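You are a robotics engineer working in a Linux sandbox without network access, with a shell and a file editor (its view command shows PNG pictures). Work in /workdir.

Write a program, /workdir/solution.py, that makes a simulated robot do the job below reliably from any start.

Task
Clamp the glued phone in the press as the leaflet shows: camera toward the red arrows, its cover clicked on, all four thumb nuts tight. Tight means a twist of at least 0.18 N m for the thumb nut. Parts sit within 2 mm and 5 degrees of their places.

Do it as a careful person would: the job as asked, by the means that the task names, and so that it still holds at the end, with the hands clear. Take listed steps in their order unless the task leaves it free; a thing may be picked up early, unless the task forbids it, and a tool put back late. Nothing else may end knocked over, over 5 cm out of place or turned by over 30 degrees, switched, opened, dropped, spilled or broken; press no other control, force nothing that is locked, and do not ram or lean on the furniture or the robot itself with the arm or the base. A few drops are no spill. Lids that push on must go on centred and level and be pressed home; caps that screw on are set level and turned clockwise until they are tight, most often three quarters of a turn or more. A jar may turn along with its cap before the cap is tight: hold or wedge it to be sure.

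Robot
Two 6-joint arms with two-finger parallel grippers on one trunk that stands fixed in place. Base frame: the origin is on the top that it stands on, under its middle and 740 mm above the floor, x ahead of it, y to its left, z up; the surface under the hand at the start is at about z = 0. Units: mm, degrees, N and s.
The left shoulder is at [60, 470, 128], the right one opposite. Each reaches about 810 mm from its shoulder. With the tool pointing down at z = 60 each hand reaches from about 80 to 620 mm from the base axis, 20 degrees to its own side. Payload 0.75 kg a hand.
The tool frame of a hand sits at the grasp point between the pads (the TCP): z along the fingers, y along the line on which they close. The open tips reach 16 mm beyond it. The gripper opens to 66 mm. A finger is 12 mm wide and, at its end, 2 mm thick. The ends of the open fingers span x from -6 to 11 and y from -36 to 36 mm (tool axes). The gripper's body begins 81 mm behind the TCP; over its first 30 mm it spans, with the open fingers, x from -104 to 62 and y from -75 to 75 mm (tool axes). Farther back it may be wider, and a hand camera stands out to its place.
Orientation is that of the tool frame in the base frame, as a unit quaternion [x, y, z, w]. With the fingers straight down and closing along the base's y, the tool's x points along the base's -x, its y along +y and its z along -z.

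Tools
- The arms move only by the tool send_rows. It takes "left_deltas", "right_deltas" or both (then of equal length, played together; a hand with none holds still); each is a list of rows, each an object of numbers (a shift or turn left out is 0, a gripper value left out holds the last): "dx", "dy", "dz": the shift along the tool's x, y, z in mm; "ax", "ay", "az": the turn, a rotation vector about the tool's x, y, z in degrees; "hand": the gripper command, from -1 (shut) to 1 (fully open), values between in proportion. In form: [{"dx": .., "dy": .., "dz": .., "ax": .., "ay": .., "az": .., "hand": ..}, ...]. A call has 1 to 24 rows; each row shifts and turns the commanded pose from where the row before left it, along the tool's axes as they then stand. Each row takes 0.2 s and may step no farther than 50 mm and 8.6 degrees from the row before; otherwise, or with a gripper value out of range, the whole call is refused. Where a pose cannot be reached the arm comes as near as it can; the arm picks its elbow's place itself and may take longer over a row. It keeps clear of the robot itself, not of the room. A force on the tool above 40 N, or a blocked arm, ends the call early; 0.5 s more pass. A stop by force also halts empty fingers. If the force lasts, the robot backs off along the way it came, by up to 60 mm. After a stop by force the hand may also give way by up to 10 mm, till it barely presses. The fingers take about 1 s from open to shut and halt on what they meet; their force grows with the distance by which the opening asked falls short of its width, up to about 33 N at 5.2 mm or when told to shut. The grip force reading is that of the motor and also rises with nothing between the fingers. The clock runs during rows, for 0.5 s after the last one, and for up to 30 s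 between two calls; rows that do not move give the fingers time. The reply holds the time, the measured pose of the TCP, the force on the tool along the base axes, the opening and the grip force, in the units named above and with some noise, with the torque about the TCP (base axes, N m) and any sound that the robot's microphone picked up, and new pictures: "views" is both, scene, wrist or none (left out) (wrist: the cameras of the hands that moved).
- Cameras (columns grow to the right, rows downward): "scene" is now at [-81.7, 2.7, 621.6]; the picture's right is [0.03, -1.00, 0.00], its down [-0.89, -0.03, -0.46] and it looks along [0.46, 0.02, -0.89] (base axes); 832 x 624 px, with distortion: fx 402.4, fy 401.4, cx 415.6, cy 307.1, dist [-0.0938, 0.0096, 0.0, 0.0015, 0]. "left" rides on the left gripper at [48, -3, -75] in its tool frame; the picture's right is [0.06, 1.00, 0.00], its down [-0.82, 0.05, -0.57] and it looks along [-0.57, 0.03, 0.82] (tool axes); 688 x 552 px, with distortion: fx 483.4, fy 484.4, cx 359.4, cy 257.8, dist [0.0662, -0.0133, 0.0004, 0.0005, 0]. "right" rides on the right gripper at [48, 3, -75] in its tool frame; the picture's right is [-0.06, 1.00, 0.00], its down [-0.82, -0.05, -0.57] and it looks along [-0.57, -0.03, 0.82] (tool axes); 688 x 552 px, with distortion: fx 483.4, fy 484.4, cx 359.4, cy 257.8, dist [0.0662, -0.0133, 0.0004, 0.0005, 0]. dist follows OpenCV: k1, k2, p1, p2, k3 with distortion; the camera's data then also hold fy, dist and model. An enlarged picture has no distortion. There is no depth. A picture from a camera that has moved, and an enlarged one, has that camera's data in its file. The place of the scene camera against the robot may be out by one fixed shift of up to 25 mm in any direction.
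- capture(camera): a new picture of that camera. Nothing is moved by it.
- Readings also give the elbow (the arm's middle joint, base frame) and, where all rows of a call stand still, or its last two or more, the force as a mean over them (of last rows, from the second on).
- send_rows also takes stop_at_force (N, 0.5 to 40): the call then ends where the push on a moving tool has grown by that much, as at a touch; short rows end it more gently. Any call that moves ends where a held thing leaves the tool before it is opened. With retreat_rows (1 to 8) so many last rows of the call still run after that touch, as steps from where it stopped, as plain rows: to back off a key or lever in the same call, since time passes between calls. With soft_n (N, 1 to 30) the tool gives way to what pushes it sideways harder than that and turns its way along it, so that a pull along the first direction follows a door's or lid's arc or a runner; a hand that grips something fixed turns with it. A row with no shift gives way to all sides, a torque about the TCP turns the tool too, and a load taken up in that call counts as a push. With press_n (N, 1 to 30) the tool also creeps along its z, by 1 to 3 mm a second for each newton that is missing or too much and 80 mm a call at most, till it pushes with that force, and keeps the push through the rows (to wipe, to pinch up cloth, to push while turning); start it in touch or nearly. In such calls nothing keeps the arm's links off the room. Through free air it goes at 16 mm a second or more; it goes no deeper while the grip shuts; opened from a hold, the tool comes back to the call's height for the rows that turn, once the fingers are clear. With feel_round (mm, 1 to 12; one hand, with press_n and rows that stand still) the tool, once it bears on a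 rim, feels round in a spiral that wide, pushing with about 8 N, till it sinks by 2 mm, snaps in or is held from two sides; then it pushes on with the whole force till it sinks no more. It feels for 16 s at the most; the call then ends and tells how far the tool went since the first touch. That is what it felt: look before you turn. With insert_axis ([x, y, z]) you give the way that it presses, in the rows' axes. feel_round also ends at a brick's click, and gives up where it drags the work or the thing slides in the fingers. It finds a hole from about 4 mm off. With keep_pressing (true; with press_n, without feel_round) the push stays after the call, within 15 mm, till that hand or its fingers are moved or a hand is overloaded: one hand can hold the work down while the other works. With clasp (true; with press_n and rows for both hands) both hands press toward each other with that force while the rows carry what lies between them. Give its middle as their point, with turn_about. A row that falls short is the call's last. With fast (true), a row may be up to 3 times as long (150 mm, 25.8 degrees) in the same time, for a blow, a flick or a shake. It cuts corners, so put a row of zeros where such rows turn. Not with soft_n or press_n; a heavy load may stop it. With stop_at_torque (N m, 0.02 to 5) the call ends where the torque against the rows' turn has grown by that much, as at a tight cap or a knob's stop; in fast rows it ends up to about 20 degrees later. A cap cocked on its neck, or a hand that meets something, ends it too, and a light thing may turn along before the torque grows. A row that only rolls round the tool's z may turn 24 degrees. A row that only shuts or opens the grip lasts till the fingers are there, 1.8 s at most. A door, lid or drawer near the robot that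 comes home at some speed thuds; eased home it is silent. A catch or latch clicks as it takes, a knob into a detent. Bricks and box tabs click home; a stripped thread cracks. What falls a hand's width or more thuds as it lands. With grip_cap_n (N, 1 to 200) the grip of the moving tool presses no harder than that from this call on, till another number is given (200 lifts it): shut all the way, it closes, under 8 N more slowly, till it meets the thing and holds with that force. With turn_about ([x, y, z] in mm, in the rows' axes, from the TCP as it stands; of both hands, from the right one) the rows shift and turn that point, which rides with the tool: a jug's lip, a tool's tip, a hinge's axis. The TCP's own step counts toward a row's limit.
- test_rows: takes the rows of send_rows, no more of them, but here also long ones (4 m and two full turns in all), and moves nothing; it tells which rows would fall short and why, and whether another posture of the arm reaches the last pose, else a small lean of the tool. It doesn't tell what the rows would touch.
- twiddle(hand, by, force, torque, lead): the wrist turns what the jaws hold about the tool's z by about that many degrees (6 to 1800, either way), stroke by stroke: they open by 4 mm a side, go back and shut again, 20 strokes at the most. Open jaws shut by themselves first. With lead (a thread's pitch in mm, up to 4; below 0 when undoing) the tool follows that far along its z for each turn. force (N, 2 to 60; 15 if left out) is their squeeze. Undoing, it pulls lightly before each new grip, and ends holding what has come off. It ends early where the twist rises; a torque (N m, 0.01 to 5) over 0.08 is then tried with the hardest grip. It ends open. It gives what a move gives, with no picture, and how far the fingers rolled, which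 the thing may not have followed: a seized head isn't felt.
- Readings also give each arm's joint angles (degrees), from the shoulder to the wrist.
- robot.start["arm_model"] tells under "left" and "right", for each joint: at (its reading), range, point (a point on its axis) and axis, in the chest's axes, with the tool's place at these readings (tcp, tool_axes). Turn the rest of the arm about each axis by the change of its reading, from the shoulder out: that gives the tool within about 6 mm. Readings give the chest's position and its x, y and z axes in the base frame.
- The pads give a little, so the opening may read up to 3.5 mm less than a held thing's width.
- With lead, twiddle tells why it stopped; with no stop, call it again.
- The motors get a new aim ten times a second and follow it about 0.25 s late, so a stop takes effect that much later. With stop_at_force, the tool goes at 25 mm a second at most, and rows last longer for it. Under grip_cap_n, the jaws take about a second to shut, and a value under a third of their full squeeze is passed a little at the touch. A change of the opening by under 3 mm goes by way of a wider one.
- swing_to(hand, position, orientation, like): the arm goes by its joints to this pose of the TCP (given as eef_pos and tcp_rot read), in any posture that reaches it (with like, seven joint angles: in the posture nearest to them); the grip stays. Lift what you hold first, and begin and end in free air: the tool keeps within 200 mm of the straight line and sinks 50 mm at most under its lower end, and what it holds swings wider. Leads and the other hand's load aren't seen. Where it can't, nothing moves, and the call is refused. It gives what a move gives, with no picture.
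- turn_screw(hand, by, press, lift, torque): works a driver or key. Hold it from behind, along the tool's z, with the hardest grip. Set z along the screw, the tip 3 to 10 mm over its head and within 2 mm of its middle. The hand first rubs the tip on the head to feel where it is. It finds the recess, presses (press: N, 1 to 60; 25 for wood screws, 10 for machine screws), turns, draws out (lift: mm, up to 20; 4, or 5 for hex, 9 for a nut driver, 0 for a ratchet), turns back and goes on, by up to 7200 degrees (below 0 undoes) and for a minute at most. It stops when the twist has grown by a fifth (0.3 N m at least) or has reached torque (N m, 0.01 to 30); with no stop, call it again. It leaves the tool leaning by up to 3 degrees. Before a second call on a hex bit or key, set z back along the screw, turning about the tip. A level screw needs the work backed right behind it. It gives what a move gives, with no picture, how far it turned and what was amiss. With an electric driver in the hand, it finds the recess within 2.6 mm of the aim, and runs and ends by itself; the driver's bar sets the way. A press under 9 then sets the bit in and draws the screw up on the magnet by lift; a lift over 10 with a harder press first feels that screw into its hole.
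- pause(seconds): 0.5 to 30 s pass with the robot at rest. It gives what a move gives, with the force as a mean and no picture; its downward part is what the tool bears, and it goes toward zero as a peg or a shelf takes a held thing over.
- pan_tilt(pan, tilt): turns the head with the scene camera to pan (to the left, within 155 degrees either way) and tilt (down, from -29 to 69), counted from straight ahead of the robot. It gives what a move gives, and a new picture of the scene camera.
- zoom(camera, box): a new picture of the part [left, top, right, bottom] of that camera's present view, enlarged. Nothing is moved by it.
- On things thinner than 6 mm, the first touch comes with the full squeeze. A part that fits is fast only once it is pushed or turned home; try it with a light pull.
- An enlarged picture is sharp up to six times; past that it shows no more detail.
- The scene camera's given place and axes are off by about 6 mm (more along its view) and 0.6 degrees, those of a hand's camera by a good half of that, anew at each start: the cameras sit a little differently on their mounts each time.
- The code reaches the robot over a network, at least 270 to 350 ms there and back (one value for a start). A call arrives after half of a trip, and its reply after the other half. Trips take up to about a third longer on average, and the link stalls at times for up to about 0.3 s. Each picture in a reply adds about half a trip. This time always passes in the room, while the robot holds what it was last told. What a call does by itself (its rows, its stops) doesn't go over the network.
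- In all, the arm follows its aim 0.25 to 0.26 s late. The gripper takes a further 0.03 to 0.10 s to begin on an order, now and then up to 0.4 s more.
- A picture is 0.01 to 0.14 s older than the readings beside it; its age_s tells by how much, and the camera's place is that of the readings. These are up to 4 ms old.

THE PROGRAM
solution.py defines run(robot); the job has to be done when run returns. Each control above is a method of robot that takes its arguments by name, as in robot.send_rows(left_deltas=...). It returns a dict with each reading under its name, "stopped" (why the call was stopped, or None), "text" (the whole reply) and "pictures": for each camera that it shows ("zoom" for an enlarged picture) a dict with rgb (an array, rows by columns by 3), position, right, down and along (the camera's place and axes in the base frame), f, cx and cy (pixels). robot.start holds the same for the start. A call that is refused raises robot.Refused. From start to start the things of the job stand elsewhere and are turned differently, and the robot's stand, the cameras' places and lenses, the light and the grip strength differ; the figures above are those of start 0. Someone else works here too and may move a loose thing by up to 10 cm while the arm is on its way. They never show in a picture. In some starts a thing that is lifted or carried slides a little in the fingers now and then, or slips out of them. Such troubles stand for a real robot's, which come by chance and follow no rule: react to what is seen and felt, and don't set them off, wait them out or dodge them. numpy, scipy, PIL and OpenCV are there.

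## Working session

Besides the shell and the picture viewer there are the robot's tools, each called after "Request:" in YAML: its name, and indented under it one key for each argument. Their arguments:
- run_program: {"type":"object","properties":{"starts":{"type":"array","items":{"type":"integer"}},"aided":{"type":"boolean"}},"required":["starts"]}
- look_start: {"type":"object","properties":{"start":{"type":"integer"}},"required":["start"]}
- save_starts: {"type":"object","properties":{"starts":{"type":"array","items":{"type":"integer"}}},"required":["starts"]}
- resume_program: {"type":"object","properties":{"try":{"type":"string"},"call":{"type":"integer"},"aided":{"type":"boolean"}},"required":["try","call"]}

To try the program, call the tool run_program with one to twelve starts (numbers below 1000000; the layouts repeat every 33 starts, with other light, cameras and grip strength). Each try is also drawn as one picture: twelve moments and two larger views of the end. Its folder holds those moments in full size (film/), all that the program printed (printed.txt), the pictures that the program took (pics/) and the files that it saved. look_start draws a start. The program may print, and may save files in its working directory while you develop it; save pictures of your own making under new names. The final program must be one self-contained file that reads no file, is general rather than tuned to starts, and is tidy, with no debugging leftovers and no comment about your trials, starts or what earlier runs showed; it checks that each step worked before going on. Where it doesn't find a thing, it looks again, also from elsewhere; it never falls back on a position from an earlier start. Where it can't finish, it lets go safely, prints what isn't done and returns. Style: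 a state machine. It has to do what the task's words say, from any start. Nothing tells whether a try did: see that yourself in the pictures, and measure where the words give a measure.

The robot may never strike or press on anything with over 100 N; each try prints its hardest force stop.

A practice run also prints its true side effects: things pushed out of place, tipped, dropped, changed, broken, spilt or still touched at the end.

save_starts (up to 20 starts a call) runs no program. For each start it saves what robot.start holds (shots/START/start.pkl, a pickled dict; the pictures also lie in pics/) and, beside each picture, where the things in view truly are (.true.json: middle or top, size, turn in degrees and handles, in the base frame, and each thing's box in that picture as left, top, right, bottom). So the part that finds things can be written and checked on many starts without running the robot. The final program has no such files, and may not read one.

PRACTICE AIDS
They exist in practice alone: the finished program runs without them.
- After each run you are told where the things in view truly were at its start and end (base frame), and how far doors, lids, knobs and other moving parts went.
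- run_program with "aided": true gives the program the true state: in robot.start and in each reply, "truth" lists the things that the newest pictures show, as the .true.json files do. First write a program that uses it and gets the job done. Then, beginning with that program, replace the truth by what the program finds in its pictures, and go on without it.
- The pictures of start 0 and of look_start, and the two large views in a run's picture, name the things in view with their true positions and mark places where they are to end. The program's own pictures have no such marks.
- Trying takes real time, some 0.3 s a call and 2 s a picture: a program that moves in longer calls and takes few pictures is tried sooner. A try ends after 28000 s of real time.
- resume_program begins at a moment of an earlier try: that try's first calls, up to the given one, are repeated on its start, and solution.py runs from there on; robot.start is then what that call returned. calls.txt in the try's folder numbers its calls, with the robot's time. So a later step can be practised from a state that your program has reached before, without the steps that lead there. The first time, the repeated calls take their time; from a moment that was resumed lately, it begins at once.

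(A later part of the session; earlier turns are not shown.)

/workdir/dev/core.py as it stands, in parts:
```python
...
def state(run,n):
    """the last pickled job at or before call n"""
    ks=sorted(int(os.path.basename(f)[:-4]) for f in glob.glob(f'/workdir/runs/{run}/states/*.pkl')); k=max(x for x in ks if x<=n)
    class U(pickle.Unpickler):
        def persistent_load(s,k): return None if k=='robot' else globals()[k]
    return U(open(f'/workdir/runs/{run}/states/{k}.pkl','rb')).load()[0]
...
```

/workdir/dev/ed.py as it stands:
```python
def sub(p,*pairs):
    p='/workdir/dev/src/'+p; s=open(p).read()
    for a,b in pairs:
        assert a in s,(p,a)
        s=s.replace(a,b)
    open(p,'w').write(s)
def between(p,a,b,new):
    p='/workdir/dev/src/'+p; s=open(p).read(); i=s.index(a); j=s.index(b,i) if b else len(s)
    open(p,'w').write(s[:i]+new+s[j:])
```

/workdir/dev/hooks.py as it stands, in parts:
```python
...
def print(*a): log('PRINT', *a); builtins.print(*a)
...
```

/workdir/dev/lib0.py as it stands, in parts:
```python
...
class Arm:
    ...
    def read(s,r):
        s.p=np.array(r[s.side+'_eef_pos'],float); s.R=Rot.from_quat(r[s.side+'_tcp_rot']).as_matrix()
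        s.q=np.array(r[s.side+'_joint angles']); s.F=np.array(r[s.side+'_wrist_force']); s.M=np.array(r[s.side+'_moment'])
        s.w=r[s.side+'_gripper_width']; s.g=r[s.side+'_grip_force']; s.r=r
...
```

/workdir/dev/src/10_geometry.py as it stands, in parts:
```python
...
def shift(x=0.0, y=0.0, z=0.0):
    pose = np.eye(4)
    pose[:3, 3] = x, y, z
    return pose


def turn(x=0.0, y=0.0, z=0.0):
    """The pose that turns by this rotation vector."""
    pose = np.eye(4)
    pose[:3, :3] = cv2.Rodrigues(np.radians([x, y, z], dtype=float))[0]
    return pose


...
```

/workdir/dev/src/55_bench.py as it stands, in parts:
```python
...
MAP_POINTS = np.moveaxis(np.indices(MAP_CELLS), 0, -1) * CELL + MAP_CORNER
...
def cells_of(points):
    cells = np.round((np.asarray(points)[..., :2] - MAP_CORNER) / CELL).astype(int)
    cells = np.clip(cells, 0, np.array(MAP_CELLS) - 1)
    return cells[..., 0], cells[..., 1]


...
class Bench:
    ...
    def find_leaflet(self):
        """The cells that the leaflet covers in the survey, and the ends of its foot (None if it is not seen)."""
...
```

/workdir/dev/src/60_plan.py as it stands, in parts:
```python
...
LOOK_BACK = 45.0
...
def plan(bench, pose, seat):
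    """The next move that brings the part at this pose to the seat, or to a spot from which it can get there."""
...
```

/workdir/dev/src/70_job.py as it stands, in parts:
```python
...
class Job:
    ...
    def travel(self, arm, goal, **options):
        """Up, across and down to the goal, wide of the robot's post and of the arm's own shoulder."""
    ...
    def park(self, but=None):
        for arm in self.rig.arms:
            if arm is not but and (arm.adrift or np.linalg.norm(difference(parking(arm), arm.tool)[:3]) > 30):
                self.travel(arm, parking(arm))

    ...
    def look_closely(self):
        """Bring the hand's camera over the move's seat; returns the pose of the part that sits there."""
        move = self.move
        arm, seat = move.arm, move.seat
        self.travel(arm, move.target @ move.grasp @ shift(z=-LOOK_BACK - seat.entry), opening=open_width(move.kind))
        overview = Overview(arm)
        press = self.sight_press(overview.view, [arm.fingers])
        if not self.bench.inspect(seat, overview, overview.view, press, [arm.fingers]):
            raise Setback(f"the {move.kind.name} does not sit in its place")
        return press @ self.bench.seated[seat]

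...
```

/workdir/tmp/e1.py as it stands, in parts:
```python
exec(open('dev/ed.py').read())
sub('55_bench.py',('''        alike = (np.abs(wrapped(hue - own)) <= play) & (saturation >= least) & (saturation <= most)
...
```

```bash
cd /workdir && python3 - <<'E'
exec(open('dev/ed.py').read())
sub('70_job.py',("""        arm, seat = move.arm, move.seat
        self.travel(arm, move.target @ move.grasp @ shift(z=-LOOK_BACK - seat.entry)""","""        arm, seat = move.arm, move.seat
        self.park(but=arm)
        self.travel(arm, move.target @ move.grasp @ shift(z=-LOOK_BACK - seat.entry)"""))
E
find runs -path '*states*' -name '*.pkl' | head -40; cat runs/026_start52/printed.txt | tail -20; sed -n 1,200p dev/core.py
```

```text
runs/022_start4/states/83.pkl
runs/022_start4/states/120.pkl
runs/022_start4/states/97.pkl
runs/022_start4/states/109.pkl
runs/022_start4/states/119.pkl
runs/022_start4/states/73.pkl
runs/022_start4/states/123.pkl
runs/022_start4/states/48.pkl
runs/022_start3/states/86.pkl
runs/022_start3/states/95.pkl
runs/022_start3/states/122.pkl
runs/022_start3/states/77.pkl
runs/022_start3/states/105.pkl
runs/022_start3/states/119.pkl
runs/022_start3/states/118.pkl
runs/022_start3/states/48.pkl
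runs/025_start29/states/124.pkl
runs/025_start29/states/110.pkl
runs/025_start29/states/81.pkl
runs/025_start29/states/101.pkl
runs/025_start29/states/92.pkl
runs/025_start29/states/127.pkl
runs/025_start29/states/48.pkl
runs/025_start8/states/88.pkl
runs/025_start8/states/133.pkl
runs/025_start8/states/136.pkl
runs/025_start8/states/67.pkl
runs/025_start8/states/105.pkl
runs/025_start8/states/78.pkl
runs/025_start8/states/48.pkl
runs/022_start29/states/124.pkl
runs/022_start29/states/97.pkl
runs/022_start29/states/88.pkl
runs/022_start29/states/98.pkl
runs/022_start29/states/100.pkl
runs/022_start29/states/68.pkl
runs/022_start29/states/123.pkl
runs/022_start29/states/79.pkl
runs/022_start29/states/127.pkl
runs/022_start29/states/48.pkl
Setback in search: no nut that can be taken is to be seen.
Setback in search: no nut that can be taken is to be seen.
Setback in search: no nut that can be taken is to be seen.
Setback in search: no nut that can be taken is to be seen.
Setback in search: no nut that can be taken is to be seen.
Setback in search: no nut that can be taken is to be seen.
Setback in search: no nut that can be taken is to be seen.
Setback in search: no nut that can be taken is to be seen.
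Setback in search: no nut that can be taken is to be seen.
Setback in search: no nut that can be taken is to be seen.
Setback in search: no nut that can be taken is to be seen.
Setback in search: no nut that can be taken is to be seen.
Setback in search: no nut that can be taken is to be seen.
Setback in search: no nut that can be taken is to be seen.
Setback in search: no nut that can be taken is to be seen.
Not done: nut not in place, nut not tight, nut not tight, nut not tight, nut not tight.
import glob,pickle,json,sys,os,time
_src=sorted(glob.glob('/workdir/dev/src/*.py'))
for _f in _src: exec(compile(open(_f).read(),_f,'exec'))
np.set_printoptions(precision=2,suppress=True,floatmode='fixed',linewidth=200)
class Still:
    class Refused(Exception): pass
    def __init__(s,n): s.start=pickle.load(open(f'/workdir/shots/{n}/start.pkl','rb'))
def truth(n): return json.load(open(f'/workdir/shots/{n}/pics/000_scene.true.json'))['things']
def calls(run):
    """recorded calls of a run: list of (n,name,kw,reply); pictures get 'file'"""
    f=open(f'{run}/calls.pkl','rb'); out=[]
    try:
        while True: out.append(pickle.load(f))
    except Exception: pass
    files=sorted(glob.glob(f'{run}/pics/*.png'),key=lambda p:int(os.path.basename(p).split('_')[0]))
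    for n,name,kw,r in out:
        if isinstance(r,dict):
            for c,p in r.get('pictures',{}).items():
                g=next((x for x in files if x.endswith(f'_{c}.png')),None); p['file']=g
                if g: files.remove(g)
    return out
def load(r):
    return dict(r,pictures={c:dict(p,rgb=cv2.imread(p['file'])[...,::-1]) for c,p in r.get('pictures',{}).items()})
class End(BaseException): pass
class Replay:
    class Refused(Exception): pass
    def __init__(s,run,stop=10**9): s.C=calls(run); s.start=load(s.C[0][3]); s.i=1; s.stop=stop
    def __getattr__(s,name):
        def call(**kw):
            if s.i>=len(s.C) or s.C[s.i][0]>s.stop: raise End()
            n,nm,k,r=s.C[s.i]; s.i+=1; s.n=n
            if nm!=name: print('replay differs at',n,nm,name); raise End()
            if isinstance(r,str): raise s.Refused(r)
            return load(r)
        return call
def montage(ims,cols,w,path):
    ims=[cv2.imread(i) if isinstance(i,str) else i for i in ims]; h=int(w*.76)
    ims=[cv2.resize(i,(w,h),interpolation=cv2.INTER_AREA) for i in ims]
    while len(ims)%cols: ims.append(ims[0]*0)
    cv2.imwrite(path,np.vstack([np.hstack(ims[i:i+cols]) for i in range(0,len(ims),cols)]),[1,88])
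def tiles(run):
    c=pickle.load(open(f'{run}/cal.pkl','rb')); C=calls(run); k=max(i for i,e in enumerate(C) if e[1]=='capture' and e[2]['camera']=='scene')
    return c,View(load(C[k][3])['pictures']['scene'],c['scene']),[View(load(e[3])['pictures']['zoom'],c['scene']) for e in C[k+1:] if e[1]=='zoom' and e[2]['camera']=='scene']
def ortho(views,x0,x1,y0,y1,z,res):
    g=np.dstack([*np.meshgrid(np.arange(x1,x0,-res),np.arange(y1,y0,-res),indexing='ij')]); g=np.dstack([g,np.full(g.shape[:2],z)])
    im=np.zeros(g.shape,np.float32)
    for v in views:
        u=v.pixels(g); m=v.inside(u,2); im[m]=v.sample(u)[m]
    return np.ascontiguousarray(im[...,::-1]).astype(np.uint8)
def M(cal): return np.array([cal.equations(*e)[0] for e in cal.sightings])*cal.SIGHT_SPREAD
def views(run):
    out=[]
    for t,d,a,b in pickle.load(open(f'{run}/views.pkl','rb')):
        v=View.__new__(View); v.__dict__.update(d); v.blurs={}; v.rgb=v.rgb.astype(np.float32); out.append((t,v,a,b))
    return out
def bgr(v,label=''):
    im=np.ascontiguousarray(v.rgb[...,::-1]).astype(np.uint8); cv2.putText(im,label,(4,20),0,.7,(0,255,255),2); return im
_w=open('/workdir/dev/wrap.py').read(); exec(_w[_w.index('def overlay'):_w.index('def _shown')])
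KINDS={'green press pad':GREEN_PAD,'glued phone':PHONE,'white phone cover':COVER,'orange press pad':ORANGE_PAD,'press bar':BAR,'stop sleeve':SLEEVE,'buffer ring':RING,'thumb nut':NUT}
def tpose(t):
    k=KINDS[t['name']]; return k,shift(*t['centre'])@turn(z=0 if k.round else t['yaw']+(0 if k is BAR else 90))
def truetiles(st,run='runs/009_start%d'):
    c,s,T=tiles(run%st); ph=[t for t in truth(st%33) if t['name']=='glued phone'][0]['centre']
    P=shift(310,ph[1]-142,16); W=P@inverse(c['press'])
    for v in [s]+T: v.pose=W@v.pose
    return P,s,T
class TileRig(Rig):
    """scene camera emulated from stored tiles"""
    def __init__(s,st,run='runs/009_start%d'):
        Rig.__init__(s,Still(st%33)); s.P,s.scene,s.T=truetiles(st,run)
    def look(s,points=None):
        if points is None: return s.scene
        l,t,r,b=s.scene.box_round(points); k=832/(r-l); mid=points.mean(0)
        v=View(dict(rgb=np.zeros((624,832,3)),f=s.scene.focal[0]*k,cx=0,cy=0),s.scene.pose); v.centre=np.array([416,312])-v.pixels(mid)
        d=np.dstack([(np.moveaxis(np.indices((624,832)),0,-1)[...,::-1]-v.centre)/v.focal,np.ones((624,832))]); X=carry(v.pose,d*500); best=np.full((624,832),9.)
        for w in [s.scene]+s.T:
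            if w is not s.scene and np.abs(w.pixels(mid)-[416,312]).max()>1100: continue
            u=w.pixels(X); m=np.abs((u-[416,312])/[414,310]).max(-1); m=np.where(m<1,m,10) if w is not s.scene else m*0+5
            k=m<best; v.rgb[k]=w.sample(u)[k]; best[k]=m[k]
        return v
class ShotRig(Rig):
    """scene camera replayed from an x3 run"""
    def __init__(s,st,run='runs/011_start%d'):
        Rig.__init__(s,Still(st%33)); V=views(run%st); s.scene=V[0][1]; s.P=V[0][3]; s.Z=[(a,v) for t,v,a,b in V if t=='z']
        w=colour_cast(s.scene,s.P)
        for t,v,a,b in V: v.rgb/=w
    def look(s,points=None):
        if points is None: return s.scene
        m=points.mean(0); w=np.ptp(s.scene.pixels(points),axis=0).max()
        v=min(s.Z,key=lambda z:np.linalg.norm((z[0]-m)[:2]))[1]; [z[1].blurs.clear() for z in s.Z]; return v
def pic(run,n):
    """file of the first picture taken at or after call n"""
    return next(p['file'] for e in calls('/workdir/runs/'+run) if e[0]>=n and isinstance(e[3],dict) for p in e[3].get('pictures',{}).values())
def state(run,n):
    """the last pickled job at or before call n"""
    ks=sorted(int(os.path.basename(f)[:-4]) for f in glob.glob(f'/workdir/runs/{run}/states/*.pkl')); k=max(x for x in ks if x<=n)
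    class U(pickle.Unpickler):
        def persistent_load(s,k): return None if k=='robot' else globals()[k]
    return U(open(f'/workdir/runs/{run}/states/{k}.pkl','rb')).load()[0]
def wrist_views(run,first,last):
    """(call, job, arm, view) for the wrist pictures in this range of calls; the job as last pickled"""
    for n,name,kw,r in calls('/workdir/runs/'+run):
        if n<first-6 or n>last or not isinstance(r,dict): continue
        if 'left_eef_pos' in r and name not in('capture','zoom'): rd=r
        if n>=first and name=='capture' and kw['camera']!='scene':
            job=state(run,n); arm=job.rig.arms[kw['camera']=='right']; arm.read(rd); p=load(r)['pictures'][arm.side]
            yield n,job,arm,View(p,arm.tool@arm.mount)
```

```bash
cd /workdir && cat dev/build.py dev/hooks.py dev/wrap.py; tail -60 runs/026_start52/log.txt | cut -c1-200
```

```text
#!/usr/bin/env python3
# build.py final | dev | <experiment.py>
import glob,sys,os
what=sys.argv[1]
text='\n\n'.join(open(f).read() for f in sorted(glob.glob('/workdir/dev/src/*.py'))).replace('Rotation\n\n\n#','Rotation\n\n#')
if what not in('final','dev'): text+='\n\n'+open(what).read()
if what!='final':
    text+=open('/workdir/dev/wrap.py').read()
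    if os.path.exists('/workdir/dev/hooks.py'): text+=open('/workdir/dev/hooks.py').read()
compile(text,'solution.py','exec')
open('/workdir/solution.py','w').write(text); print(len(text.split('\n')),'lines')

import io, glob
_G = globals()
class _P(pickle.Pickler):
    def persistent_id(s, o):
        if isinstance(o, Recorder): return 'robot'
        if isinstance(o, type) and _G.get(o.__name__) is o and o.__module__ == Job.__module__: return o.__name__
        if isinstance(o, Kind): return next(k for k, v in _G.items() if v is o)
def _load(path, robot):
    u = pickle.Unpickler(open(path, 'rb')); u.persistent_load = lambda k: robot if k == 'robot' else _G[k]
    return u.load()
def print(*a): log('PRINT', *a); builtins.print(*a)
_NAMES = {'green pad': 'green press pad', 'phone': 'glued phone', 'cover': 'white phone cover', 'orange pad': 'orange press pad', 'bar': 'press bar', 'sleeve': 'stop sleeve', 'ring': 'buffer ring', 'nut': 'thumb nut'}
def _truth(kind, near):
    T = Dev.truth
    if not T: return ''
    T = T['things'] if isinstance(T, dict) else T
    c = [t for t in T if t['name'] == _NAMES[kind.name]]
    if not c: return ''
    t = min(c, key=lambda t: np.linalg.norm(np.array(t['centre']) - near[:3, 3]))
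    return f"TRUE {t['centre']} yaw {t.get('yaw')} tilt {t.get('tilt')}"
def _state(name):
    f = getattr(Job, name)
    def g(s):
        m = s.move; Dev.job = s
        log('==', name, '' if m is None else f'{m.kind.name} {m.arm.side} from {m.source[:3,3]} t{tilt(m.source):.0f} to {m.target[:3,3]} lean {tilt(m.grasp):.0f} cost {m.cost:.1f} {"seat" if m.seat else "relay"}')
        if Dev.dir:
            os.makedirs('states', exist_ok=True)
            if s.rig.scene is not None: s.rig.scene.blurs = {}
            b = io.BytesIO(); _P(b).dump((s, name, getattr(s.rig.robot, 'start'))); import gzip
            open(f'states/{Dev.n}.pkl', 'wb').write(b.getvalue()) if name in SAVE else None
        return f(s)
    g.__name__ = name; setattr(Job, name, g)
SAVE = ('survey', 'click', 'run_down', 'recover', 'finish', 'insert')
for _n in ('calibrate', 'survey', 'search', 'fetch', 'set_down', 'insert', 'lay_on', 'check', 'click', 'straighten', 'run_down', 'draw_up', 'recover', 'finish', 'give_up'):
    if hasattr(Job, _n): _state(_n)
def _spy(cls, name, say):
    f = getattr(cls, name)
    def g(s, *a, **k):
        r = f(s, *a, **k); log('  ', name, say(s, r, *a, **k)); return r
    setattr(cls, name, g)
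def _tip(arm): return carry(inverse(Dev.job.bench.press) @ arm.tool, [0, 0, 16])
_spy(Bench, 'strayed', lambda s, r, x, v: f'{r} {difference(s.seated[x], x.pose)[[0, 1, 5]]} {_truth(x.kind, s.press @ x.pose)} {_truth(PHONE, s.press)}')
_spy(Arm, 'edge', lambda s, r, goal, point, **k: f'{s.miss(goal, point)} tilt {difference(goal, s.tool)[3:5]} {k}')
_spy(Arm, 'set_opening', lambda s, r, o, **k: f'{o} -> {s.opening}')
_spy(Job, 'look_in_hand', lambda s, r, v: f'{r} {difference(s.held, inverse(s.move.grasp))} w {s.move.arm.opening} est {(s.move.arm.tool @ s.held)[:3,3]} {_truth(s.move.kind, s.move.arm.tool @ s.held)}')
_spy(Job, 'lower', lambda s, r, *a: f'{r} at {(inverse(s.bench.press) @ s.move.arm.tool @ s.held)[:3,3]}')
_spy(Job, 'sight_seat', lambda s, r: f'off {difference(r, s.move.target)} part in seat {difference(s.move.arm.tool @ s.held, r)}')
_spy(Arm, 'settle', lambda s, r, *a, **k: f'{s.miss(*a[:2])}')
_spy(Bench, 'inspect', lambda s, r, x, *a: f'{x.kind.name} {difference(s.seated[x], x.pose)[[0, 1, 2, 5]] if x in s.seated else "NOT SEATED"} {_truth(x.kind, s.press @ x.pose)} press {s.press[:2, 3]} {heading(s.press):.2f}')
_spy(Arm, 'roll_to', lambda s, r, *a, **k: f'{a[0]:.0f} at {s.rolled:.0f} twist {r} w {s.opening} tip-in-press {_tip(s)} {_truth(NUT, s.tool)}')
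_spy(Job, 'sits', lambda s, r: f'{r}')
_spy(Calibration, 'calibrate', lambda s, r, arm: f'{s.press[:3,3]} {heading(s.press):.2f} n {len(s.sightings)} rms {np.sqrt((M(s)**2).mean(0))}')
_fresh = _run
def _run(robot):
    if robot.start['time_s'] < 0.5: return _fresh(robot)
    run_, n = open('/workdir/dev/resume.txt').read().split()
    job, name, start = _load(f'/workdir/runs/{run_}/states/{n}.pkl', robot)
    robot.start = start; Dev.n = int(n)
    if 'resumed' in _G: return resumed(job, name)
    job.run(getattr(job, name))


# ======== dev only ========
import pickle, os, sys, time, traceback, builtins
np.set_printoptions(precision=2, suppress=True, floatmode='fixed', linewidth=200)
class Dev:
    n = 0; t = 0.0; out = None; rec = None; truth = None; k = 0; dir = '.'
def log(*a):
    builtins.print(f'[{Dev.n} {Dev.t:.0f}s]', *a, file=Dev.out or sys.stdout, flush=True)
class Recorder:
    def __init__(s, robot):
        s._r = robot; s.start = robot.start; s.Refused = robot.Refused
        s._keep('start', {}, robot.start)
    def _keep(s, name, kw, r):
        if Dev.rec is None: return
        q = dict(r) if isinstance(r, dict) else r
        if isinstance(r, dict) and r.get('pictures'):
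            q['pictures'] = {c: {k: v for k, v in p.items() if k != 'rgb'} for c, p in r['pictures'].items()}
        pickle.dump((Dev.n, name, kw, q), Dev.rec); Dev.rec.flush()
    def __getattr__(s, name):
        f = getattr(s._r, name)
        def call(**kw):
            try: r = f(**kw)
            except s.Refused as e:
                log('REFUSED', name, e); s._keep(name, kw, 'refused: ' + str(e)); raise
            Dev.n += 1; Dev.t = r.get('time_s', Dev.t)
            if r.get('truth'): Dev.truth = r['truth']
            if r.get('stopped'): log('STOPPED', name, r['stopped'])
            for line in r.get('text', '').split('\n'):
                if any(w in line for w in ('sound', 'heard', 'click', 'thud', 'crack')): log('SOUND', line)
            s._keep(name, kw, r)
            return r
        return call
def overlay(view, shape, pose, blockers=(), guess=None, label=''):
    im = np.ascontiguousarray(view.rgb[..., ::-1].clip(0, 255)).astype(np.uint8)
    o = Outline(view, shape, pose, blockers)
    if guess is not None:
        for u in Outline(view, shape, guess, blockers, 12).pixels: cv2.circle(im, tuple(int(x * 16) for x in u), 12, (255, 128, 0), -1, cv2.LINE_AA, 4)
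    if len(o.pixels):
        d, g = o.nearest_edges(view, 3)
        for u, a, b in zip(o.pixels, d, g):
            cv2.circle(im, tuple(int(x * 16) for x in u), 14, (0, 255, 0) if abs(a) < 1.2 and b > 8 else (255, 0, 255), -1, cv2.LINE_AA, 4)
    cv2.putText(im, label, (4, 16 if len(label) > 30 else 40), 0, .55 if len(label) > 30 else 1.4, (0, 255, 255), 1 if len(label) > 30 else 3, cv2.LINE_AA)
    return im
def _shown(f):
    def g(view, shape, guess, spread, blockers=(), *a, **k):
        pose, share = f(view, shape, guess, spread, blockers, *a, **k)
        who = sys._getframe(1).f_code.co_name
        if Dev.dir and who not in ('examine', 'sight', 'best_fit'):
            Dev.k += 1
            os.makedirs(Dev.dir + '/dbg', exist_ok=True)
            cv2.imwrite(f'{Dev.dir}/dbg/{Dev.n:04d}_{Dev.k}_{who}.jpg', overlay(view, shape, pose, blockers, guess, f'{Dev.n} {who} {share:.2f} d={difference(pose, guess)}'), [1, 80])
            log('     fit', who, f'{share:.2f}', difference(pose, guess))
        return pose, share
    return g
fit = _shown(fit); best_fit = _shown(best_fit)
_run = run
def run(robot):
    Dev.out = open('log.txt', 'w'); Dev.rec = open('calls.pkl', 'wb')
    t = time.process_time()
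    try: _run(Recorder(robot))
    except Exception:
        log(traceback.format_exc()); builtins.print(traceback.format_exc()[-600:])
    log('cpu', round(time.process_time() - t))
def M(cal): return np.array([cal.equations(*e)[0] for e in cal.sightings])*cal.SIGHT_SPREAD
[1406 3404s]      fit <genexpr> 0.18 [ 0.02 -0.12 -0.14  0.00 -0.00 -0.00]
[1406 3404s]      fit <genexpr> 0.35 [-0.02  0.05  0.06 -0.00 -0.00 -0.00]
[1406 3404s]      fit <genexpr> 0.12 [ 0.00 -0.06 -0.07  0.00 -0.00 -0.00]
[1406 3404s]      fit <genexpr> 0.29 [ 0.23 -0.20 -0.07  0.00  0.00 -0.00]
[1406 3404s]      fit <genexpr> 0.18 [-0.03  0.09  0.09 -0.00  0.00  0.00]
[1406 3404s]      fit <genexpr> 0.27 [ 0.16 -0.14 -0.00  0.00 -0.00 -0.00]
[1406 3404s]      fit <genexpr> 0.21 [-0.11  0.31  0.29 -0.00 -0.00  0.00]
[1406 3404s]      fit <genexpr> 0.22 [ 0.10 -0.08 -0.01 -0.00  0.00  0.00]
[1406 3404s]      fit <genexpr> 0.39 [ 0.58 -0.27  0.22 -0.00  0.00 -0.00]
[1406 3404s]      fit <genexpr> 0.68 [ 0.14 -0.02  0.12 -0.00 -0.00  0.00]
[1406 3404s]      fit <genexpr> 0.10 [-0.03  0.00 -0.01  0.00 -0.00  0.00]
[1406 3404s]      fit <genexpr> 0.45 [-0.04 -0.03 -0.09  0.00 -0.00  0.00]
[1406 3404s]      fit <genexpr> 0.21 [ 0.19  0.04  0.23 -0.00  0.00 -0.00]
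[1406 3404s]      fit <genexpr> 0.20 [ 0.27  0.14  0.48 -0.00  0.00 -0.00]
[1406 3404s]      fit <genexpr> 0.16 [ 0.33 -0.50 -0.47  0.00 -0.00  0.00]
[1406 3404s]      fit <genexpr> 0.27 [ 0.04  0.13  0.28  0.00 -0.00 -0.00]
[1406 3404s]      fit <genexpr> 0.21 [-0.18 -0.03 -0.23 -0.00 -0.00 -0.00]
[1406 3404s]      fit <genexpr> 0.35 [ 0.07 -0.04 -0.01  0.00  0.00 -0.00]
[1406 3404s]      fit <genexpr> 0.24 [-0.18  0.06 -0.04 -0.00  0.00  0.00]
[1406 3404s]      fit <genexpr> 0.36 [ 0.05  0.06  0.13 -0.00 -0.00 -0.00]
[1406 3404s]      fit <genexpr> 0.12 [-0.23  0.16 -0.00 -0.00 -0.00 -0.00]
[1406 3404s]      fit <genexpr> 0.44 [-0.02  0.07  0.10  0.00  0.00 -0.00]
[1406 3404s]      fit <genexpr> 0.21 [-0.35  0.10 -0.24  0.00 -0.00 -0.00]
[1406 3404s]      fit <genexpr> 0.16 [-0.14  0.13  0.06 -0.00  0.00 -0.00]
[1406 3404s]      fit <genexpr> 0.18 [ 0.24 -0.18 -0.03 -0.00  0.00  0.00]
[1406 3404s]      fit <genexpr> 0.13 [ 0.03  0.18  0.32 -0.00 -0.00  0.00]
[1406 3404s]      fit <genexpr> 0.28 [ 0.19 -0.14  0.01 -0.00 -0.00 -0.00]
[1406 3404s]      fit <genexpr> 0.45 [-0.05  0.02 -0.02 -0.00 -0.00 -0.00]
[1406 3404s]      fit <genexpr> 0.24 [ 0.29 -0.20 -0.01  0.00  0.00  0.00]
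[1406 3404s]      fit <genexpr> 0.48 [-0.10 -0.00 -0.11 -0.00 -0.00 -0.00]
[1406 3404s]      fit <genexpr> 0.18 [ 0.35 -0.10  0.27 -0.00 -0.00 -0.00]
[1406 3404s]      fit <genexpr> 0.31 [-0.07  0.15  0.16 -0.00 -0.00 -0.00]
[1406 3404s]      fit <genexpr> 0.46 [ 0.08 -0.02  0.10  0.00  0.00 -0.00]
[1406 3404s]      fit <genexpr> 0.42 [ 0.27 -0.07  0.05 -0.00 -0.00 -0.00]
[1406 3404s]      fit <genexpr> 0.21 [-0.13  0.07 -0.02 -0.00 -0.00 -0.00]
[1407 3404s]      fit <genexpr> 0.17 [0.29 0.06 0.36 0.00 0.00 0.00]
[1407 3404s]      fit <genexpr> 0.04 [ 0.02  0.04  0.10 -0.00  0.00 -0.00]
[1407 3404s]      fit <genexpr> 0.08 [-0.09  0.06  0.06 -0.00 -0.00 -0.00]
[1407 3404s]      fit <genexpr> 0.08 [-0.08  0.00 -0.10 -0.00 -0.00  0.00]
[1407 3404s]      fit <genexpr> 0.13 [ 0.15  0.01  0.12  0.00 -0.00 -0.00]
[1407 3404s]      fit <genexpr> 0.09 [ 0.16 -0.07 -0.05  0.00 -0.00 -0.00]
[1407 3404s]      fit <genexpr> 0.20 [-0.05  0.04  0.04  0.00 -0.00  0.00]
[1407 3404s]      fit <genexpr> 0.02 [-0.01 -0.12 -0.25  0.00 -0.00  0.00]
[1407 3404s]      fit <genexpr> 0.26 [ 0.00 -0.00 -0.03  0.00 -0.00  0.00]
[1407 3404s]      fit <genexpr> 0.12 [-0.23  0.10  0.03 -0.00 -0.00 -0.00]
[1407 3404s]      fit <genexpr> 0.30 [-0.07  0.02 -0.00  0.00  0.00 -0.00]
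[1407 3404s]      fit <genexpr> 0.09 [-0.03 -0.03 -0.08  0.00 -0.00  0.00]
[1407 3404s]      fit <genexpr> 0.23 [ 0.25  0.04  0.27 -0.00 -0.00  0.00]
[1407 3404s]      fit <genexpr> 0.12 [ 0.37 -0.12  0.02 -0.00 -0.00  0.00]
[1407 3404s]      fit <genexpr> 0.00 [0.00 0.00 0.00 0.00 0.00 0.00]
[1407 3404s]      fit <genexpr> 0.10 [-0.01  0.05  0.10 -0.00  0.00  0.00]
[1407 3404s]      fit <genexpr> 0.04 [-0.09  0.02 -0.02  0.00  0.00 -0.00]
[1407 3404s]      fit <genexpr> 0.03 [-0.00 -0.00 -0.01  0.00  0.00 -0.00]
[1407 3404s]      fit <genexpr> 0.38 [ 0.03  0.08  0.19  0.00 -0.00  0.00]
[1407 3404s]      fit <genexpr> 0.07 [ 0.06  0.04  0.12 -0.00 -0.00  0.00]
[1407 3404s] PRINT Setback in search: no nut that can be taken is to be seen.
[1407 3404s] == give_up 
[1408 3416s] == finish 
[1408 3416s] PRINT Not done: nut not in place, nut not tight, nut not tight, nut not tight, nut not tight.
[1408 3416s] cpu 875
```

```bash
cd /workdir && cat > tmp/t41.py <<'E'
exec(open('/workdir/dev/core.py').read())
for run in sys.argv[1:]:
    job=state(run,700); b=job.bench; b.paper,foot=b.find_leaflet(); seat=job.steps[-1][3]; b.seated.pop(seat,None); b.failures=[]
    print(run,b.press[:2,3],b.rig.arms[0].offsets,b.rig.arms[1].offsets)
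    b.clutter[:]=False; b.plain[:]=True
    b.plain&=np.linalg.norm(MAP_POINTS-b.press[:2,3],axis=-1)>100
    for x in (100,150,220,330,430):
        line=f'{x}:'
        for y in (200,100,0,-100,-200,-300):
            t=time.time(); pose=shift(x,y,b.ground[cells_of([x,y])]+7)@turn(y=180); m=plan(b,pose,seat)
            line+=f'  {"NONE" if m is None else m.arm.side[0]+str(m.lean)+str(m.target[:2,3].astype(int))} {time.time()-t:.0f}s'
        print(line,flush=True)
E
timeout 550 python3 tmp/t41.py 025_start29; sed -n 1,141p dev/src/30_models.py
```

```text
025_start29 [311.30  24.20] [-0.31  0.31 -0.37  0.37  0.53  0.87] [ 0.35  0.06  0.13 -1.58 -0.41  0.00]
100:  l-140[140 -30] 0s  l-140[140 -30] 0s  NONE 1s  l-140[140 -30] 0s  l-140[140 -30] 0s  NONE 1s
150:  l-140[140 -30] 0s  l-140[140 -30] 0s  NONE 1s  NONE 1s  l-140[140 -30] 0s  NONE 1s
220:  l-140[140 -30] 0s  l-140[140 -30] 0s  NONE 0s  NONE 1s  l-140[140 -30] 0s  NONE 1s
330:  l-140[140 -30] 0s  l-140[140 -30] 0s  l-140[140 -30] 0s  l-140[140 -30] 0s  NONE 1s  NONE 1s
430:  NONE 0s  l-140[140 -30] 0s  NONE 1s  NONE 1s  NONE 1s  NONE 1s
# ---------------------------------------------------------------------------
# The things of the job, and the hand
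# ---------------------------------------------------------------------------

UP = np.array([0.0, 0.0, 1.0])
MAT_TOP = 6.0
PLATE_TOP = 16.0
STUDS = [(-35.0, 48.0), (35.0, -48.0), (35.0, 48.0), (-35.0, -48.0)]
STUD_HEIGHT = 51.0
GUIDE_HEIGHT = 11.0


def press_shape():
    """The press, from the middle of its plate's top; its red arrows point along x."""
    def block(x0, x1, y0, y1):
        top = GUIDE_HEIGHT
        return np.vstack([box(x0, x1, y0, y1, 0, top - 2), box(x0 + 2, x1 - 2, y0 + 2, y1 - 2, top, top)])

    shape = [Body(box(-79, 79, -65.1, 65.1, -10, 0), BRIGHT, above=-0.01)]
    for side in (1, -1):
        shape.append(Body([[77, 50 * side, 0], [60, 59 * side, 0], [60, 41 * side, 0]], RED, UP))
        shape.append(Body(block(62.5, 68.5, -16, 16) * [side, 1, 1], RED if side > 0 else DARK))
        shape += [Body(block(45, 55, 30, 36) * [end, side, 1], DARK) for end in (1, -1)]
    for x, y in STUDS:
        shape.append(Body(np.vstack([circle(3, 0, x, y, 16), circle(3, STUD_HEIGHT - 1.5, x, y, 16),
                                     circle(1.9, STUD_HEIGHT, x, y, 16)])))
    return shape


PRESS = press_shape()

# The mat, from the middle of its top, and the pegs that stand on it.
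MAT = [Body(oblong(292, 599.2, 12, 0), np.array([0.5, -1.5, 1.0]), UP)]
PEGS = [circle(2.5, height, x, -108 - 52 * place) for x, height in ((-109, 9), (-57, 5)) for place in range(4)]
LEAFLET_LEAN = 27.0


class Kind:
    """A kind of part. Its frame lies in its middle, with x along its length or z along its hole.

    `colour` gives its hue, how far that may be out, and its least and greatest saturation.
    `marks` are outlines on its top; `token` is a spot whose brightness tells its two ends apart.
    It may lie on a `riser` of that height. The fingertips hold it `grip` above its underside,
    and so far `off_centre` that the hand's camera sees its marks. A round one may stand on a narrower `hub`.
    """

    def __init__(self, name, size, colour, corner=None, marks=(), token=None, roughness=0.2, riser=0, grip=1.5,
                 off_centre=0, hub=None):
        self.name, self.colour, self.token, self.riser = name, colour, token, riser
        self.grip, self.off_centre = grip, off_centre
        self.round, self.pale = corner is None, colour[1] == 180
        self.length, self.width, self.height = size
        self.top, self.drop = self.height / 2, max(0, 1 - grip)
        face = circle(self.width / 2, self.top) if self.round else oblong(self.length, self.width, corner, self.top)
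        back = face - UP * (self.height - (0 if hub is None else hub[1]))
        self.corners = np.vstack([face, back])
        self.shape = [Body(self.corners, roughness=roughness), Body(face, facing=UP, roughness=roughness)]
        self.details = [Body(points + [0, 0, self.top], tint, UP) for points, tint in marks]
        if hub is not None:
            foot = circle(hub[0] / 2, -self.top)
            self.corners = np.vstack([self.corners, foot])
            self.shape.append(Body(back, facing=-UP, roughness=roughness))
            self.details.append(Body(np.vstack([foot, foot + UP * hub[1]])))
            self.details += [Body(points - [0, 0, self.top], tint, -UP) for points, tint in marks]
        self.shape += self.details


PALE = (0, 180, 0, 0.27)
GREEN_PAD = Kind("green pad", (124, 59, 6), (139, 9, 0.55, 1), 7.2, riser=8)
PHONE = Kind("phone", (124, 59, 8), (0, 180, 0, 0.45), 7.8, token=((43, -8.5, 3), 1), riser=8,
             marks=[(oblong(116.9, 51.9, 4.5, -1.1), DARK), (box(34, 52, -21, 4, -1, -1), BRIGHT)])
COVER = Kind("cover", (120, 55, 1), PALE, 6.2, [(circle(4.6, 0, 53, 16), DARK)], token=((53, 16, 0.5), -1), riser=8,
             grip=-3.5)
ORANGE_PAD = Kind("orange pad", (98, 54, 10), (21, 8, 0.65, 1), 5.1)
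# Under the bars, which throw shadows on it, the orange pad is told from its surroundings by its lack of blue.
SEATED_PAD = [Body(ORANGE_PAD.corners, np.array([0.1, 0, -0.8]))]
BAR = Kind("bar", (119.8, 22, 9.8), (214, 14, 0.38, 1), 0.5, [(circle(3.7, 0, x), None) for x in (48, -48)],
           grip=5.5, off_centre=20)
SLEEVE = Kind("sleeve", (14, 14, 24.8), PALE, marks=[(circle(3.5, 0), None)], grip=12)
RING = Kind("ring", (18.9, 18.9, 7.9), (1, 12, 0.4, 1), marks=[(circle(3.5, 0), None)])
HUB = 16, 4
NUT = Kind("nut", (25.1, 25.1, 14), (45, 17, 0.3, 0.92), marks=[(circle(3.4, 0), None)], roughness=0.6, grip=2, hub=HUB)


class Seat:
    """Where a part belongs, in the press's frame.

    The part is still free of the press `entry` above its seat, and is let go `rest` above it.
    It counts as in if it is then within `play` sideways and no corner is more than `proud` too high.
    """

    def __init__(self, kind, x, y, floor, clear, yaw=0, rest=0, play=2.0, proud=1.8):
        self.kind, self.pose = kind, shift(x, y, floor + kind.top) @ turn(z=yaw)
        self.entry, self.rest, self.play, self.proud = clear - floor, rest, play, proud


def leaflet_steps():
    """The seats in the leaflet's order, step by step."""
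    return [[Seat(GREEN_PAD, 0, 0, 0, GUIDE_HEIGHT)],
            [Seat(PHONE, 0, 0, 6, GUIDE_HEIGHT)],
            [Seat(COVER, 0, 0, 14, 14)],
            [Seat(ORANGE_PAD, 0, 0, 14, 14, play=1.2)],
            [Seat(SLEEVE, x, y, 0, STUD_HEIGHT, rest=7) for x, y in STUDS],
            [Seat(BAR, x, 0, 25, STUD_HEIGHT, yaw=90, rest=3, play=3, proud=3) for x in (35, -35)],
            [Seat(RING, x, y, 35, STUD_HEIGHT) for x, y in STUDS],
            [Seat(NUT, x, y, 43, STUD_HEIGHT, rest=6, play=1.5, proud=5) for x, y in STUDS]]


# Sections through a finger in the tool's frame: z, x from and to, y from and to (counted from its pad).
FINGER = [(16, -1.75, 8.24, -0.14, 1.45), (-10, -10.9, 13.5, 1.0, 12.8), (-60, -30, 26, 2.0, 34)]
TIP = np.array([3.0, 0.0, 16.0])


def fingers_shape(opening):
    shape = []
    for side in (1, -1):
        rings = [box(x0, x1, y0 + opening / 2, y1 + opening / 2, z, z) * [1, side, 1] for z, x0, x1, y0, y1 in FINGER]
        shape += [Body(np.vstack(pair), DARK) for pair in zip(rings, rings[1:])]
    return shape


def finger_points(opening):
    """Points on the skin of both fingers."""
    sections = np.array(FINGER)[::-1]
    points = []
    for z in (16, 12, 7, 0, -10, -22, -35, -48):
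        x0, x1, y0, y1 = (np.interp(z, sections[:, 0], column) for column in sections[:, 1:].T)
        for x, y, side in product(np.linspace(x0, x1, 4), (y0, y1), (1, -1)):
            points.append((x, side * (y + opening / 2), z))
    return np.array(points)


def hand_points():
    """Points on the skin of the gripper's rail, of its two camera housings and of the wrist."""
    blocks = [(-36, 32, -75, 75, -115, -81), (-104, -36, -24, 24, -125, -81), (32, 62, -15, 15, -100, -68),
              (-36, 36, -36, 36, -235, -115)]
    return np.array([(x, y, z) for x0, x1, y0, y1, z0, z1 in blocks for x in np.linspace(x0, x1, 5)
                     for y in np.linspace(y0, y1, 5) for z in np.linspace(z0, z1, 3)])


HAND = hand_points()
```

```bash
cd /workdir && cat dev/src/40_arm.py
```

```text
# ---------------------------------------------------------------------------
# The arms
# ---------------------------------------------------------------------------

JOINTS = [0, 1, 3, 4, 5, 6]
FULL_OPENING = 66.0
LOWEST_ANGLES = np.array([-165, -60, 38, -80, 20, -168])
HIGHEST_ANGLES = np.array([165, 66, 170, 80, 121, 168])
ELBOW_LIMIT = 485.0
POST_CLEARANCE = 100.0
WRIST = np.array([0.0, 0.0, -200.0])
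FULL_REACH = 606.0
BEARING = np.array([False, True, True, False, False, False])
LEARNING = np.array([0.4, 0.4, 0.15, 0.15, 0.15, 0.15])


class Setback(Exception):
    """A step did not go as planned."""


class Chain:
    """The kinematics of one arm."""

    def __init__(self, model, chest):
        self.home = np.array(model["at"], float)[JOINTS]
        self.points = np.array(model["point"], float)[JOINTS] + chest
        axes = np.array(model["axis"], float)[JOINTS]
        self.axes = axes / np.linalg.norm(axes, axis=1, keepdims=True)
        self.tool = framed(model["tool_axes"], np.array(model["tcp"]) + chest)
        self.ends = (np.array(model["range"], float)[JOINTS] + [1, -1]).T

    def links(self, angles):
        """The tool's pose, and a point and the direction of each joint's axis."""
        pose, points, axes = np.eye(4), [], []
        for point, axis, angle in zip(self.points, self.axes, angles - self.home):
            points.append(carry(pose, point))
            axes.append(pose[:3, :3] @ axis)
            joint = turn(*(axis * angle))
            joint[:3, 3] = point - joint[:3, :3] @ point
            pose = pose @ joint
        return pose @ self.tool, np.array(points), np.array(axes)

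    def forward(self, angles):
        return self.links(angles)[0]

    def rates(self, angles, point=(0, 0, 0)):
        """The tool's pose, and how a point of the tool shifts and turns with each joint."""
        pose, points, axes = self.links(angles)
        return pose, np.vstack([np.cross(axes, carry(pose, point) - points).T * np.pi / 180, axes.T])

    def solve(self, goal, angles):
        for _ in range(30):
            pose, rates = self.rates(angles)
            step = np.linalg.solve(rates, difference(goal, pose))
            size = np.abs(step).max()
            angles = angles + step * min(1, 20 / max(size, 1e-9))
            if size < 0.01:
                return angles
        return None


class Arm:
    """One arm with its hand and camera.

    The joints' readings are out by fixed `offsets`, and each joint stops short of its command
    by a lag that depends on the way it came. Poses given to an arm are true ones.
    """

    def __init__(self, rig, side):
        start = rig.robot.start
        self.rig, self.side = rig, side
        self.sign = 1 if side == "left" else -1
        self.chain = Chain(start["arm_model"][side], np.array(start["chest position"], float).round())
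        self.shoulder = self.chain.points[1]
        self.offsets, self.footing = np.zeros(6), np.eye(4)
        self.lag_up = np.array([-0.16, 0.1, -0.1, -0.12, -0.28, -0.2])
        self.lag_down = np.array([0.19, 1.9, 0.8, 0.15, 0.25, 0.15])
        self.read(start)
        self.lose_track()
        self.mount = self.given_mount = inverse(self.reading) @ View.given_pose(start["pictures"][side])
        self.white = np.ones(3)

    def read(self, reply):
        """Take in a reply; the rough joint readings are sharpened with the reading of the tool's pose."""
        self.reading = shift(*reply[self.side + "_eef_pos"])
        self.reading[:3, :3] = Rotation.from_quat(reply[self.side + "_tcp_rot"]).as_matrix()
        self.opening = reply[self.side + "_gripper_width"]
        angles = np.array(reply[self.side + "_joint angles"], float)[JOINTS]
        pose, rates = self.chain.rates(angles)
        weights = np.array([10, 10, 10, 20, 20, 20.0])
        matrix = np.vstack([rates * weights[:, None], np.eye(6) * 28])
        misses = np.r_[difference(self.reading, pose) * weights, np.zeros(6)]
        self.angles = angles + np.linalg.lstsq(matrix, misses, rcond=None)[0]

    def lose_track(self):
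        """After a stop the command is not known; it is then near where the arm stands."""
        self.command, self.aims, self.adrift = self.reading, self.angles, True

    def tool_at(self, angles):
        return self.footing @ self.chain.forward(angles + self.offsets)

    @property
    def tool(self):
        return self.tool_at(self.angles)

    @property
    def fingers(self):
        return fingers_shape(self.opening), self.tool

    def angles_for(self, goal, near=None):
        """The readings at which the tool is truly at the goal; None if there are none."""
        if near is None:
            wrist = carry(goal, WRIST) - self.shoulder
            if np.linalg.norm(wrist) > FULL_REACH - 3:
                return None
            bearing = np.degrees(np.arctan2(wrist[1], wrist[0]))
            half = np.degrees(np.arccos(np.linalg.norm(wrist) / FULL_REACH))
            rise = np.degrees(np.arctan2(wrist[2], np.hypot(*wrist[:2])))
            near = np.array([-self.sign * bearing, 79 - rise - half, 11 + 2 * half, 0, 90 + rise - half, 0])
            near[5] = -self.sign * heading(inverse(self.chain.forward(near)) @ goal)
        angles = self.chain.solve(inverse(self.footing) @ goal, near + self.offsets)
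        return None if angles is None else wrapped(angles - self.offsets)

    def workable(self, angles):
        """Whether this posture keeps clear of the joints' ends, a stretched arm, the side wall and the robot's post."""
        if angles is None or not ((angles > LOWEST_ANGLES) & (angles < HIGHEST_ANGLES)).all():
            return False
        elbow, wrist = self.chain.links(angles)[1][2:4, :2]
        return (angles[2] + self.offsets[2] > LOWEST_ANGLES[2] and self.sign * elbow[1] < ELBOW_LIMIT
                and np.linalg.norm(np.linspace(elbow, wrist, 12), axis=1).min() > POST_CLEARANCE)

    def within_reach(self, goal):
        """The goal, drawn toward the shoulder if it is too far from it."""
        wrist = carry(goal, WRIST) - self.shoulder
        farthest = np.sqrt(max(0.0, (FULL_REACH - 8) ** 2 - wrist[2] ** 2))
        return shift(*wrist[:2] * min(0.0, farthest / np.hypot(*wrist[:2]) - 1)) @ goal

    def way(self, goals, pace):
        """Joint readings along straight lines through the goals."""
        steps = [self.angles]
        for goal in map(self.within_reach, goals):
            first, last = steps[-1], self.angles_for(goal)
            if last is None:
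                raise Setback("a pose is out of reach")
            origin = self.tool_at(first)[:3, 3]
            line = goal[:3, 3] - origin
            spin = np.linalg.norm(difference(goal, self.tool_at(first))[3:])
            count = int(max(np.linalg.norm(line) / pace, spin / 6.2, np.abs(last - first).max() / 8)) + 1
            for share in np.interp(np.arange(1, count + 2) / (count + 1), [0, 0.1, 0.75, 1], [0, 0.07, 0.88, 1]):
                between = first + (last - first) * share
                pose = self.tool_at(between)
                pose[:3, 3] = origin + line * share
                angles = self.angles_for(pose, between)
                steps.append(between if angles is None or np.abs(angles - between).max() > 45 else angles)
        return steps[1:]

    def rows_to(self, command):
        step = inverse(self.command) @ command
        spin = rotation_vector(step)
        count = int(max(np.linalg.norm(step[:3, 3]) / 48, np.linalg.norm(spin) / 8.4)) + 1
        self.command = command
        return [dict(zip(("dx", "dy", "dz", "ax", "ay", "az"),
                         map(float, (*(step[:3, 3] @ turn(*(spin * i / count))[:3, :3] / count), *(spin / count)))))
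                for i in range(count)]

    def send(self, rows, **options):
        for first in range(0, len(rows), 24):
            reply = self.rig.call("send_rows", **{self.side + "_deltas": rows[first:first + 24]}, **options)
            stop = reply["stopped"] or ("out of reach" in reply["text"] and "a row was out of reach")
            if stop:
                self.lose_track()
                if "stop_at_torque" in options and "torque" in stop:
                    break
                raise Setback(f"the {self.side} arm stopped: {stop}")
        return reply

    def lag_scale(self, angles):
        """The shoulder's friction grows with the arm's reach."""
        reach = np.linalg.norm((self.chain.forward(angles)[:3, 3] - self.shoulder)[:2])
        return np.array([1, (reach + 110) / 420, 1, 1, 1, 1])

    def drive(self, steps, opening=None, learn=True, **options):
        """Take the joints through these readings, with commands that make up for their lags.

        A joint that is to stand still is commanded to the middle of its dead band,
        but those that bear the arm's weight keep their commands.
        """
        rows, expected = [], self.angles
        for angles in np.clip(steps, *self.chain.ends):
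            sense = np.sign(angles - expected) * (np.abs(angles - expected) > 0.02)
            expected, scale = np.where(sense, angles, expected), self.lag_scale(angles)
            up, down = self.lag_up, self.lag_down * scale
            aims = expected - (up + down + sense * (up - down)) / 2
            self.aims = np.where(BEARING & (sense == 0), self.aims, aims)
            rows += self.rows_to(self.chain.forward(self.aims))
        if opening is not None:
            rows[0]["hand"] = self.hand_value(opening)
        reply = self.send(rows + [{"dx": 0.0}], **options)
        if learn and not self.adrift:
            miss = LEARNING * np.clip(self.angles - expected, -0.8, 0.8)
            self.lag_up = self.lag_up + miss * (sense > 0)
            self.lag_down = np.maximum(self.lag_down + miss * (sense < 0) / scale, self.lag_up + 0.1)
        return reply

    def go(self, *goals, pace=40, **options):
        self.drive(self.way(goals, pace), **options)

    def miss(self, goal, point):
        """How far a point of the tool, and the tool's heading, are from the goal's."""
        return np.r_[carry(goal, point) - carry(self.tool, point), difference(goal, self.tool)[5]]

    def edge(self, goal, point, down=True, wiggle=0.0, **options):
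        """Edge a point of the tool to the goal's: sideways with the wrist alone, then down if told to.

        With a wiggle, the point also goes round in a circle of that radius.
        """
        miss = self.miss(goal, point)
        rates = self.chain.rates(self.angles + self.offsets, point)[1]

        def sideways(x, y, spin=0.0):
            return np.r_[0, 0, 0, np.linalg.solve(rates[[0, 1, 5], 3:], [x, y, spin])]

        first = self.angles + sideways(*miss[[0, 1, 3]])
        last = first
        if down and miss[2] < 0:
            last = self.angles_for(shift(z=miss[2]) @ self.tool_at(first), first)
            if last is None:
                raise Setback("a pose is out of reach")
            last[0] = first[0]
        count = int(-miss[2] / 4) + 2 if last is not first else 1
        steps = [first + (last - first) * (1 - (1 - share) ** 1.5) for share in np.arange(1, count + 1) / count]
        if wiggle:
            steps += [last + sideways(x, y) for x, y, _ in np.tile(circle(wiggle, 0, count=6), (2, 1))] + [last]
        return self.drive(steps, **options)

    def settle(self, goal, point, within, spin, band, tries):
        """Bring a point of the tool straight over or under the goal's, within a band of heights.

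        Where the wrist sticks, it is asked for more each time.
        """
        more = before = np.zeros(2)
        for _ in range(tries):
            miss = self.miss(goal, point)
            aside = np.hypot(*miss[:2])
            if aside < within and abs(miss[3]) < spin and abs(miss[2]) < band:
                return
            stuck = miss[:2] @ before > 0.6 * before @ before
            more, before = (more + 0.4 * miss[:2]) * stuck, miss[:2]
            if aside > 3 or miss[2] > band:
                self.go(shift(z=band / 2) @ goal, pace=10)
            else:
                self.edge(shift(*more, band / 2) @ goal, point, down=miss[2] < -band)

    @property
    def rolled(self):
        """How far clockwise the hand is told to stand."""
        return -self.sign * self.aims[5]

    def roll_to(self, angle, opening=None, pace=23.9, **options):
        """Set the fingers, if told to, and turn the hand about its axis; returns the twist against it at the end."""
        by = float(angle - self.rolled)
        count = int(abs(by) / pace) + 1
        self.aims, self.command = np.r_[self.aims[:5], -self.sign * angle], self.command @ turn(z=by)
        rows = [] if opening is None else [{"hand": self.hand_value(opening)}]
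        return self.send(rows + [{"az": by / count}] * count + [{"az": 0.0}], **options)[self.side + "_moment"][2]

    def take_bearings(self):
        """Give an absolute command for where the arm stands, from which the rows count anew."""
        self.aims = self.angles - (self.lag_up + self.lag_down * self.lag_scale(self.angles)) / 2
        self.command, self.adrift = self.chain.forward(self.aims), False
        reply = self.rig.call("swing_to", hand=self.side, position=self.command[:3, 3].tolist(),
                              orientation=Rotation.from_matrix(self.command[:3, :3]).as_quat().tolist(),
                              like=np.insert(self.aims, 2, 0).tolist())
        if reply["stopped"]:
            self.lose_track()

    @staticmethod
    def hand_value(opening):
        return float(np.clip(2 * opening / FULL_OPENING - 1, -1, 1))

    def set_opening(self, opening, **options):
        self.send([{"hand": self.hand_value(opening)}], **options)

    def look(self, points=None):
        """A picture of the hand's camera; enlarged on these points, if there are any."""
        if points is None:
            picture = self.rig.robot.capture(camera=self.side)["pictures"][self.side]
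        else:
            frame = View(self.rig.robot.start["pictures"][self.side], self.tool @ self.mount).box_round(points)
            picture = self.rig.robot.zoom(camera=self.side, box=frame)["pictures"]["zoom"]
        return View(picture, self.tool @ self.mount, self.white)

    def looking_at(self, point, yaw, outward, sideways, height):
        """A workable pose from which the hand's camera, so high up, sees the point; None if there is none."""
        toward = point - self.shoulder
        for more in (0, 6, 12, 18):
            attitude = turn(z=np.degrees(np.arctan2(toward[1], toward[0]))) @ turn(x=sideways, y=-outward - more)
            attitude = attitude @ turn(z=yaw) @ DOWN
            eye, sight = carry(attitude, self.mount[:3, 3]), carry(attitude, [-0.42, 0, 0.91])
            pose = shift(*(point - sight * (point[2] - height - eye[2]) / sight[2] - eye)) @ attitude
            if self.workable(self.angles_for(pose)):
                return pose
        return None


class Rig:
    """The robot: two arms and the scene camera."""

    def __init__(self, robot):
        self.robot = robot
        self.arms = [Arm(self, side) for side in ("left", "right")]
        self.scene, self.white = None, np.ones(3)
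        self.sounds = []

    def call(self, name, **arguments):
        try:
            reply = getattr(self.robot, name)(**arguments)
        except self.robot.Refused as refusal:
            raise Setback(f"{name} was refused: {refusal}") from refusal
        for arm in self.arms:
            arm.read(reply)
        self.sounds.append(str(reply.get("heard", "")))
        return reply

    def aim_head(self, pan, tilt_down):
        picture = self.call("pan_tilt", pan=pan, tilt=tilt_down)["pictures"]["scene"]
        self.scene = View(picture, View.given_pose(picture))

    def look(self, points=None):
        """A picture of the scene camera; enlarged on these points, if there are any."""
        if points is None:
            picture = self.robot.capture(camera="scene")["pictures"]["scene"]
        else:
            picture = self.robot.zoom(camera="scene", box=self.scene.box_round(points))["pictures"]["zoom"]
        return View(picture, self.scene.pose, self.white)

    def nearest_arm(self, point):
        return min(self.arms, key=lambda arm: np.linalg.norm(arm.shoulder - point))

    def viewpoints(self, point):
        """Arms, each with a pose in the clear from which its camera sees this point."""
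        arms = sorted(self.arms, key=lambda arm: np.linalg.norm(arm.shoulder - point))
        for arm, yaw in product(arms, (0, 60, -60, 120, -120)):
            pose = arm.looking_at(point, yaw, 0, 0, 200)
            if pose is not None and pose[0, 3] > 30 and np.hypot(*pose[:2, 3]) > 150 and abs(pose[1, 3]) < 400:
                yield arm, pose
```

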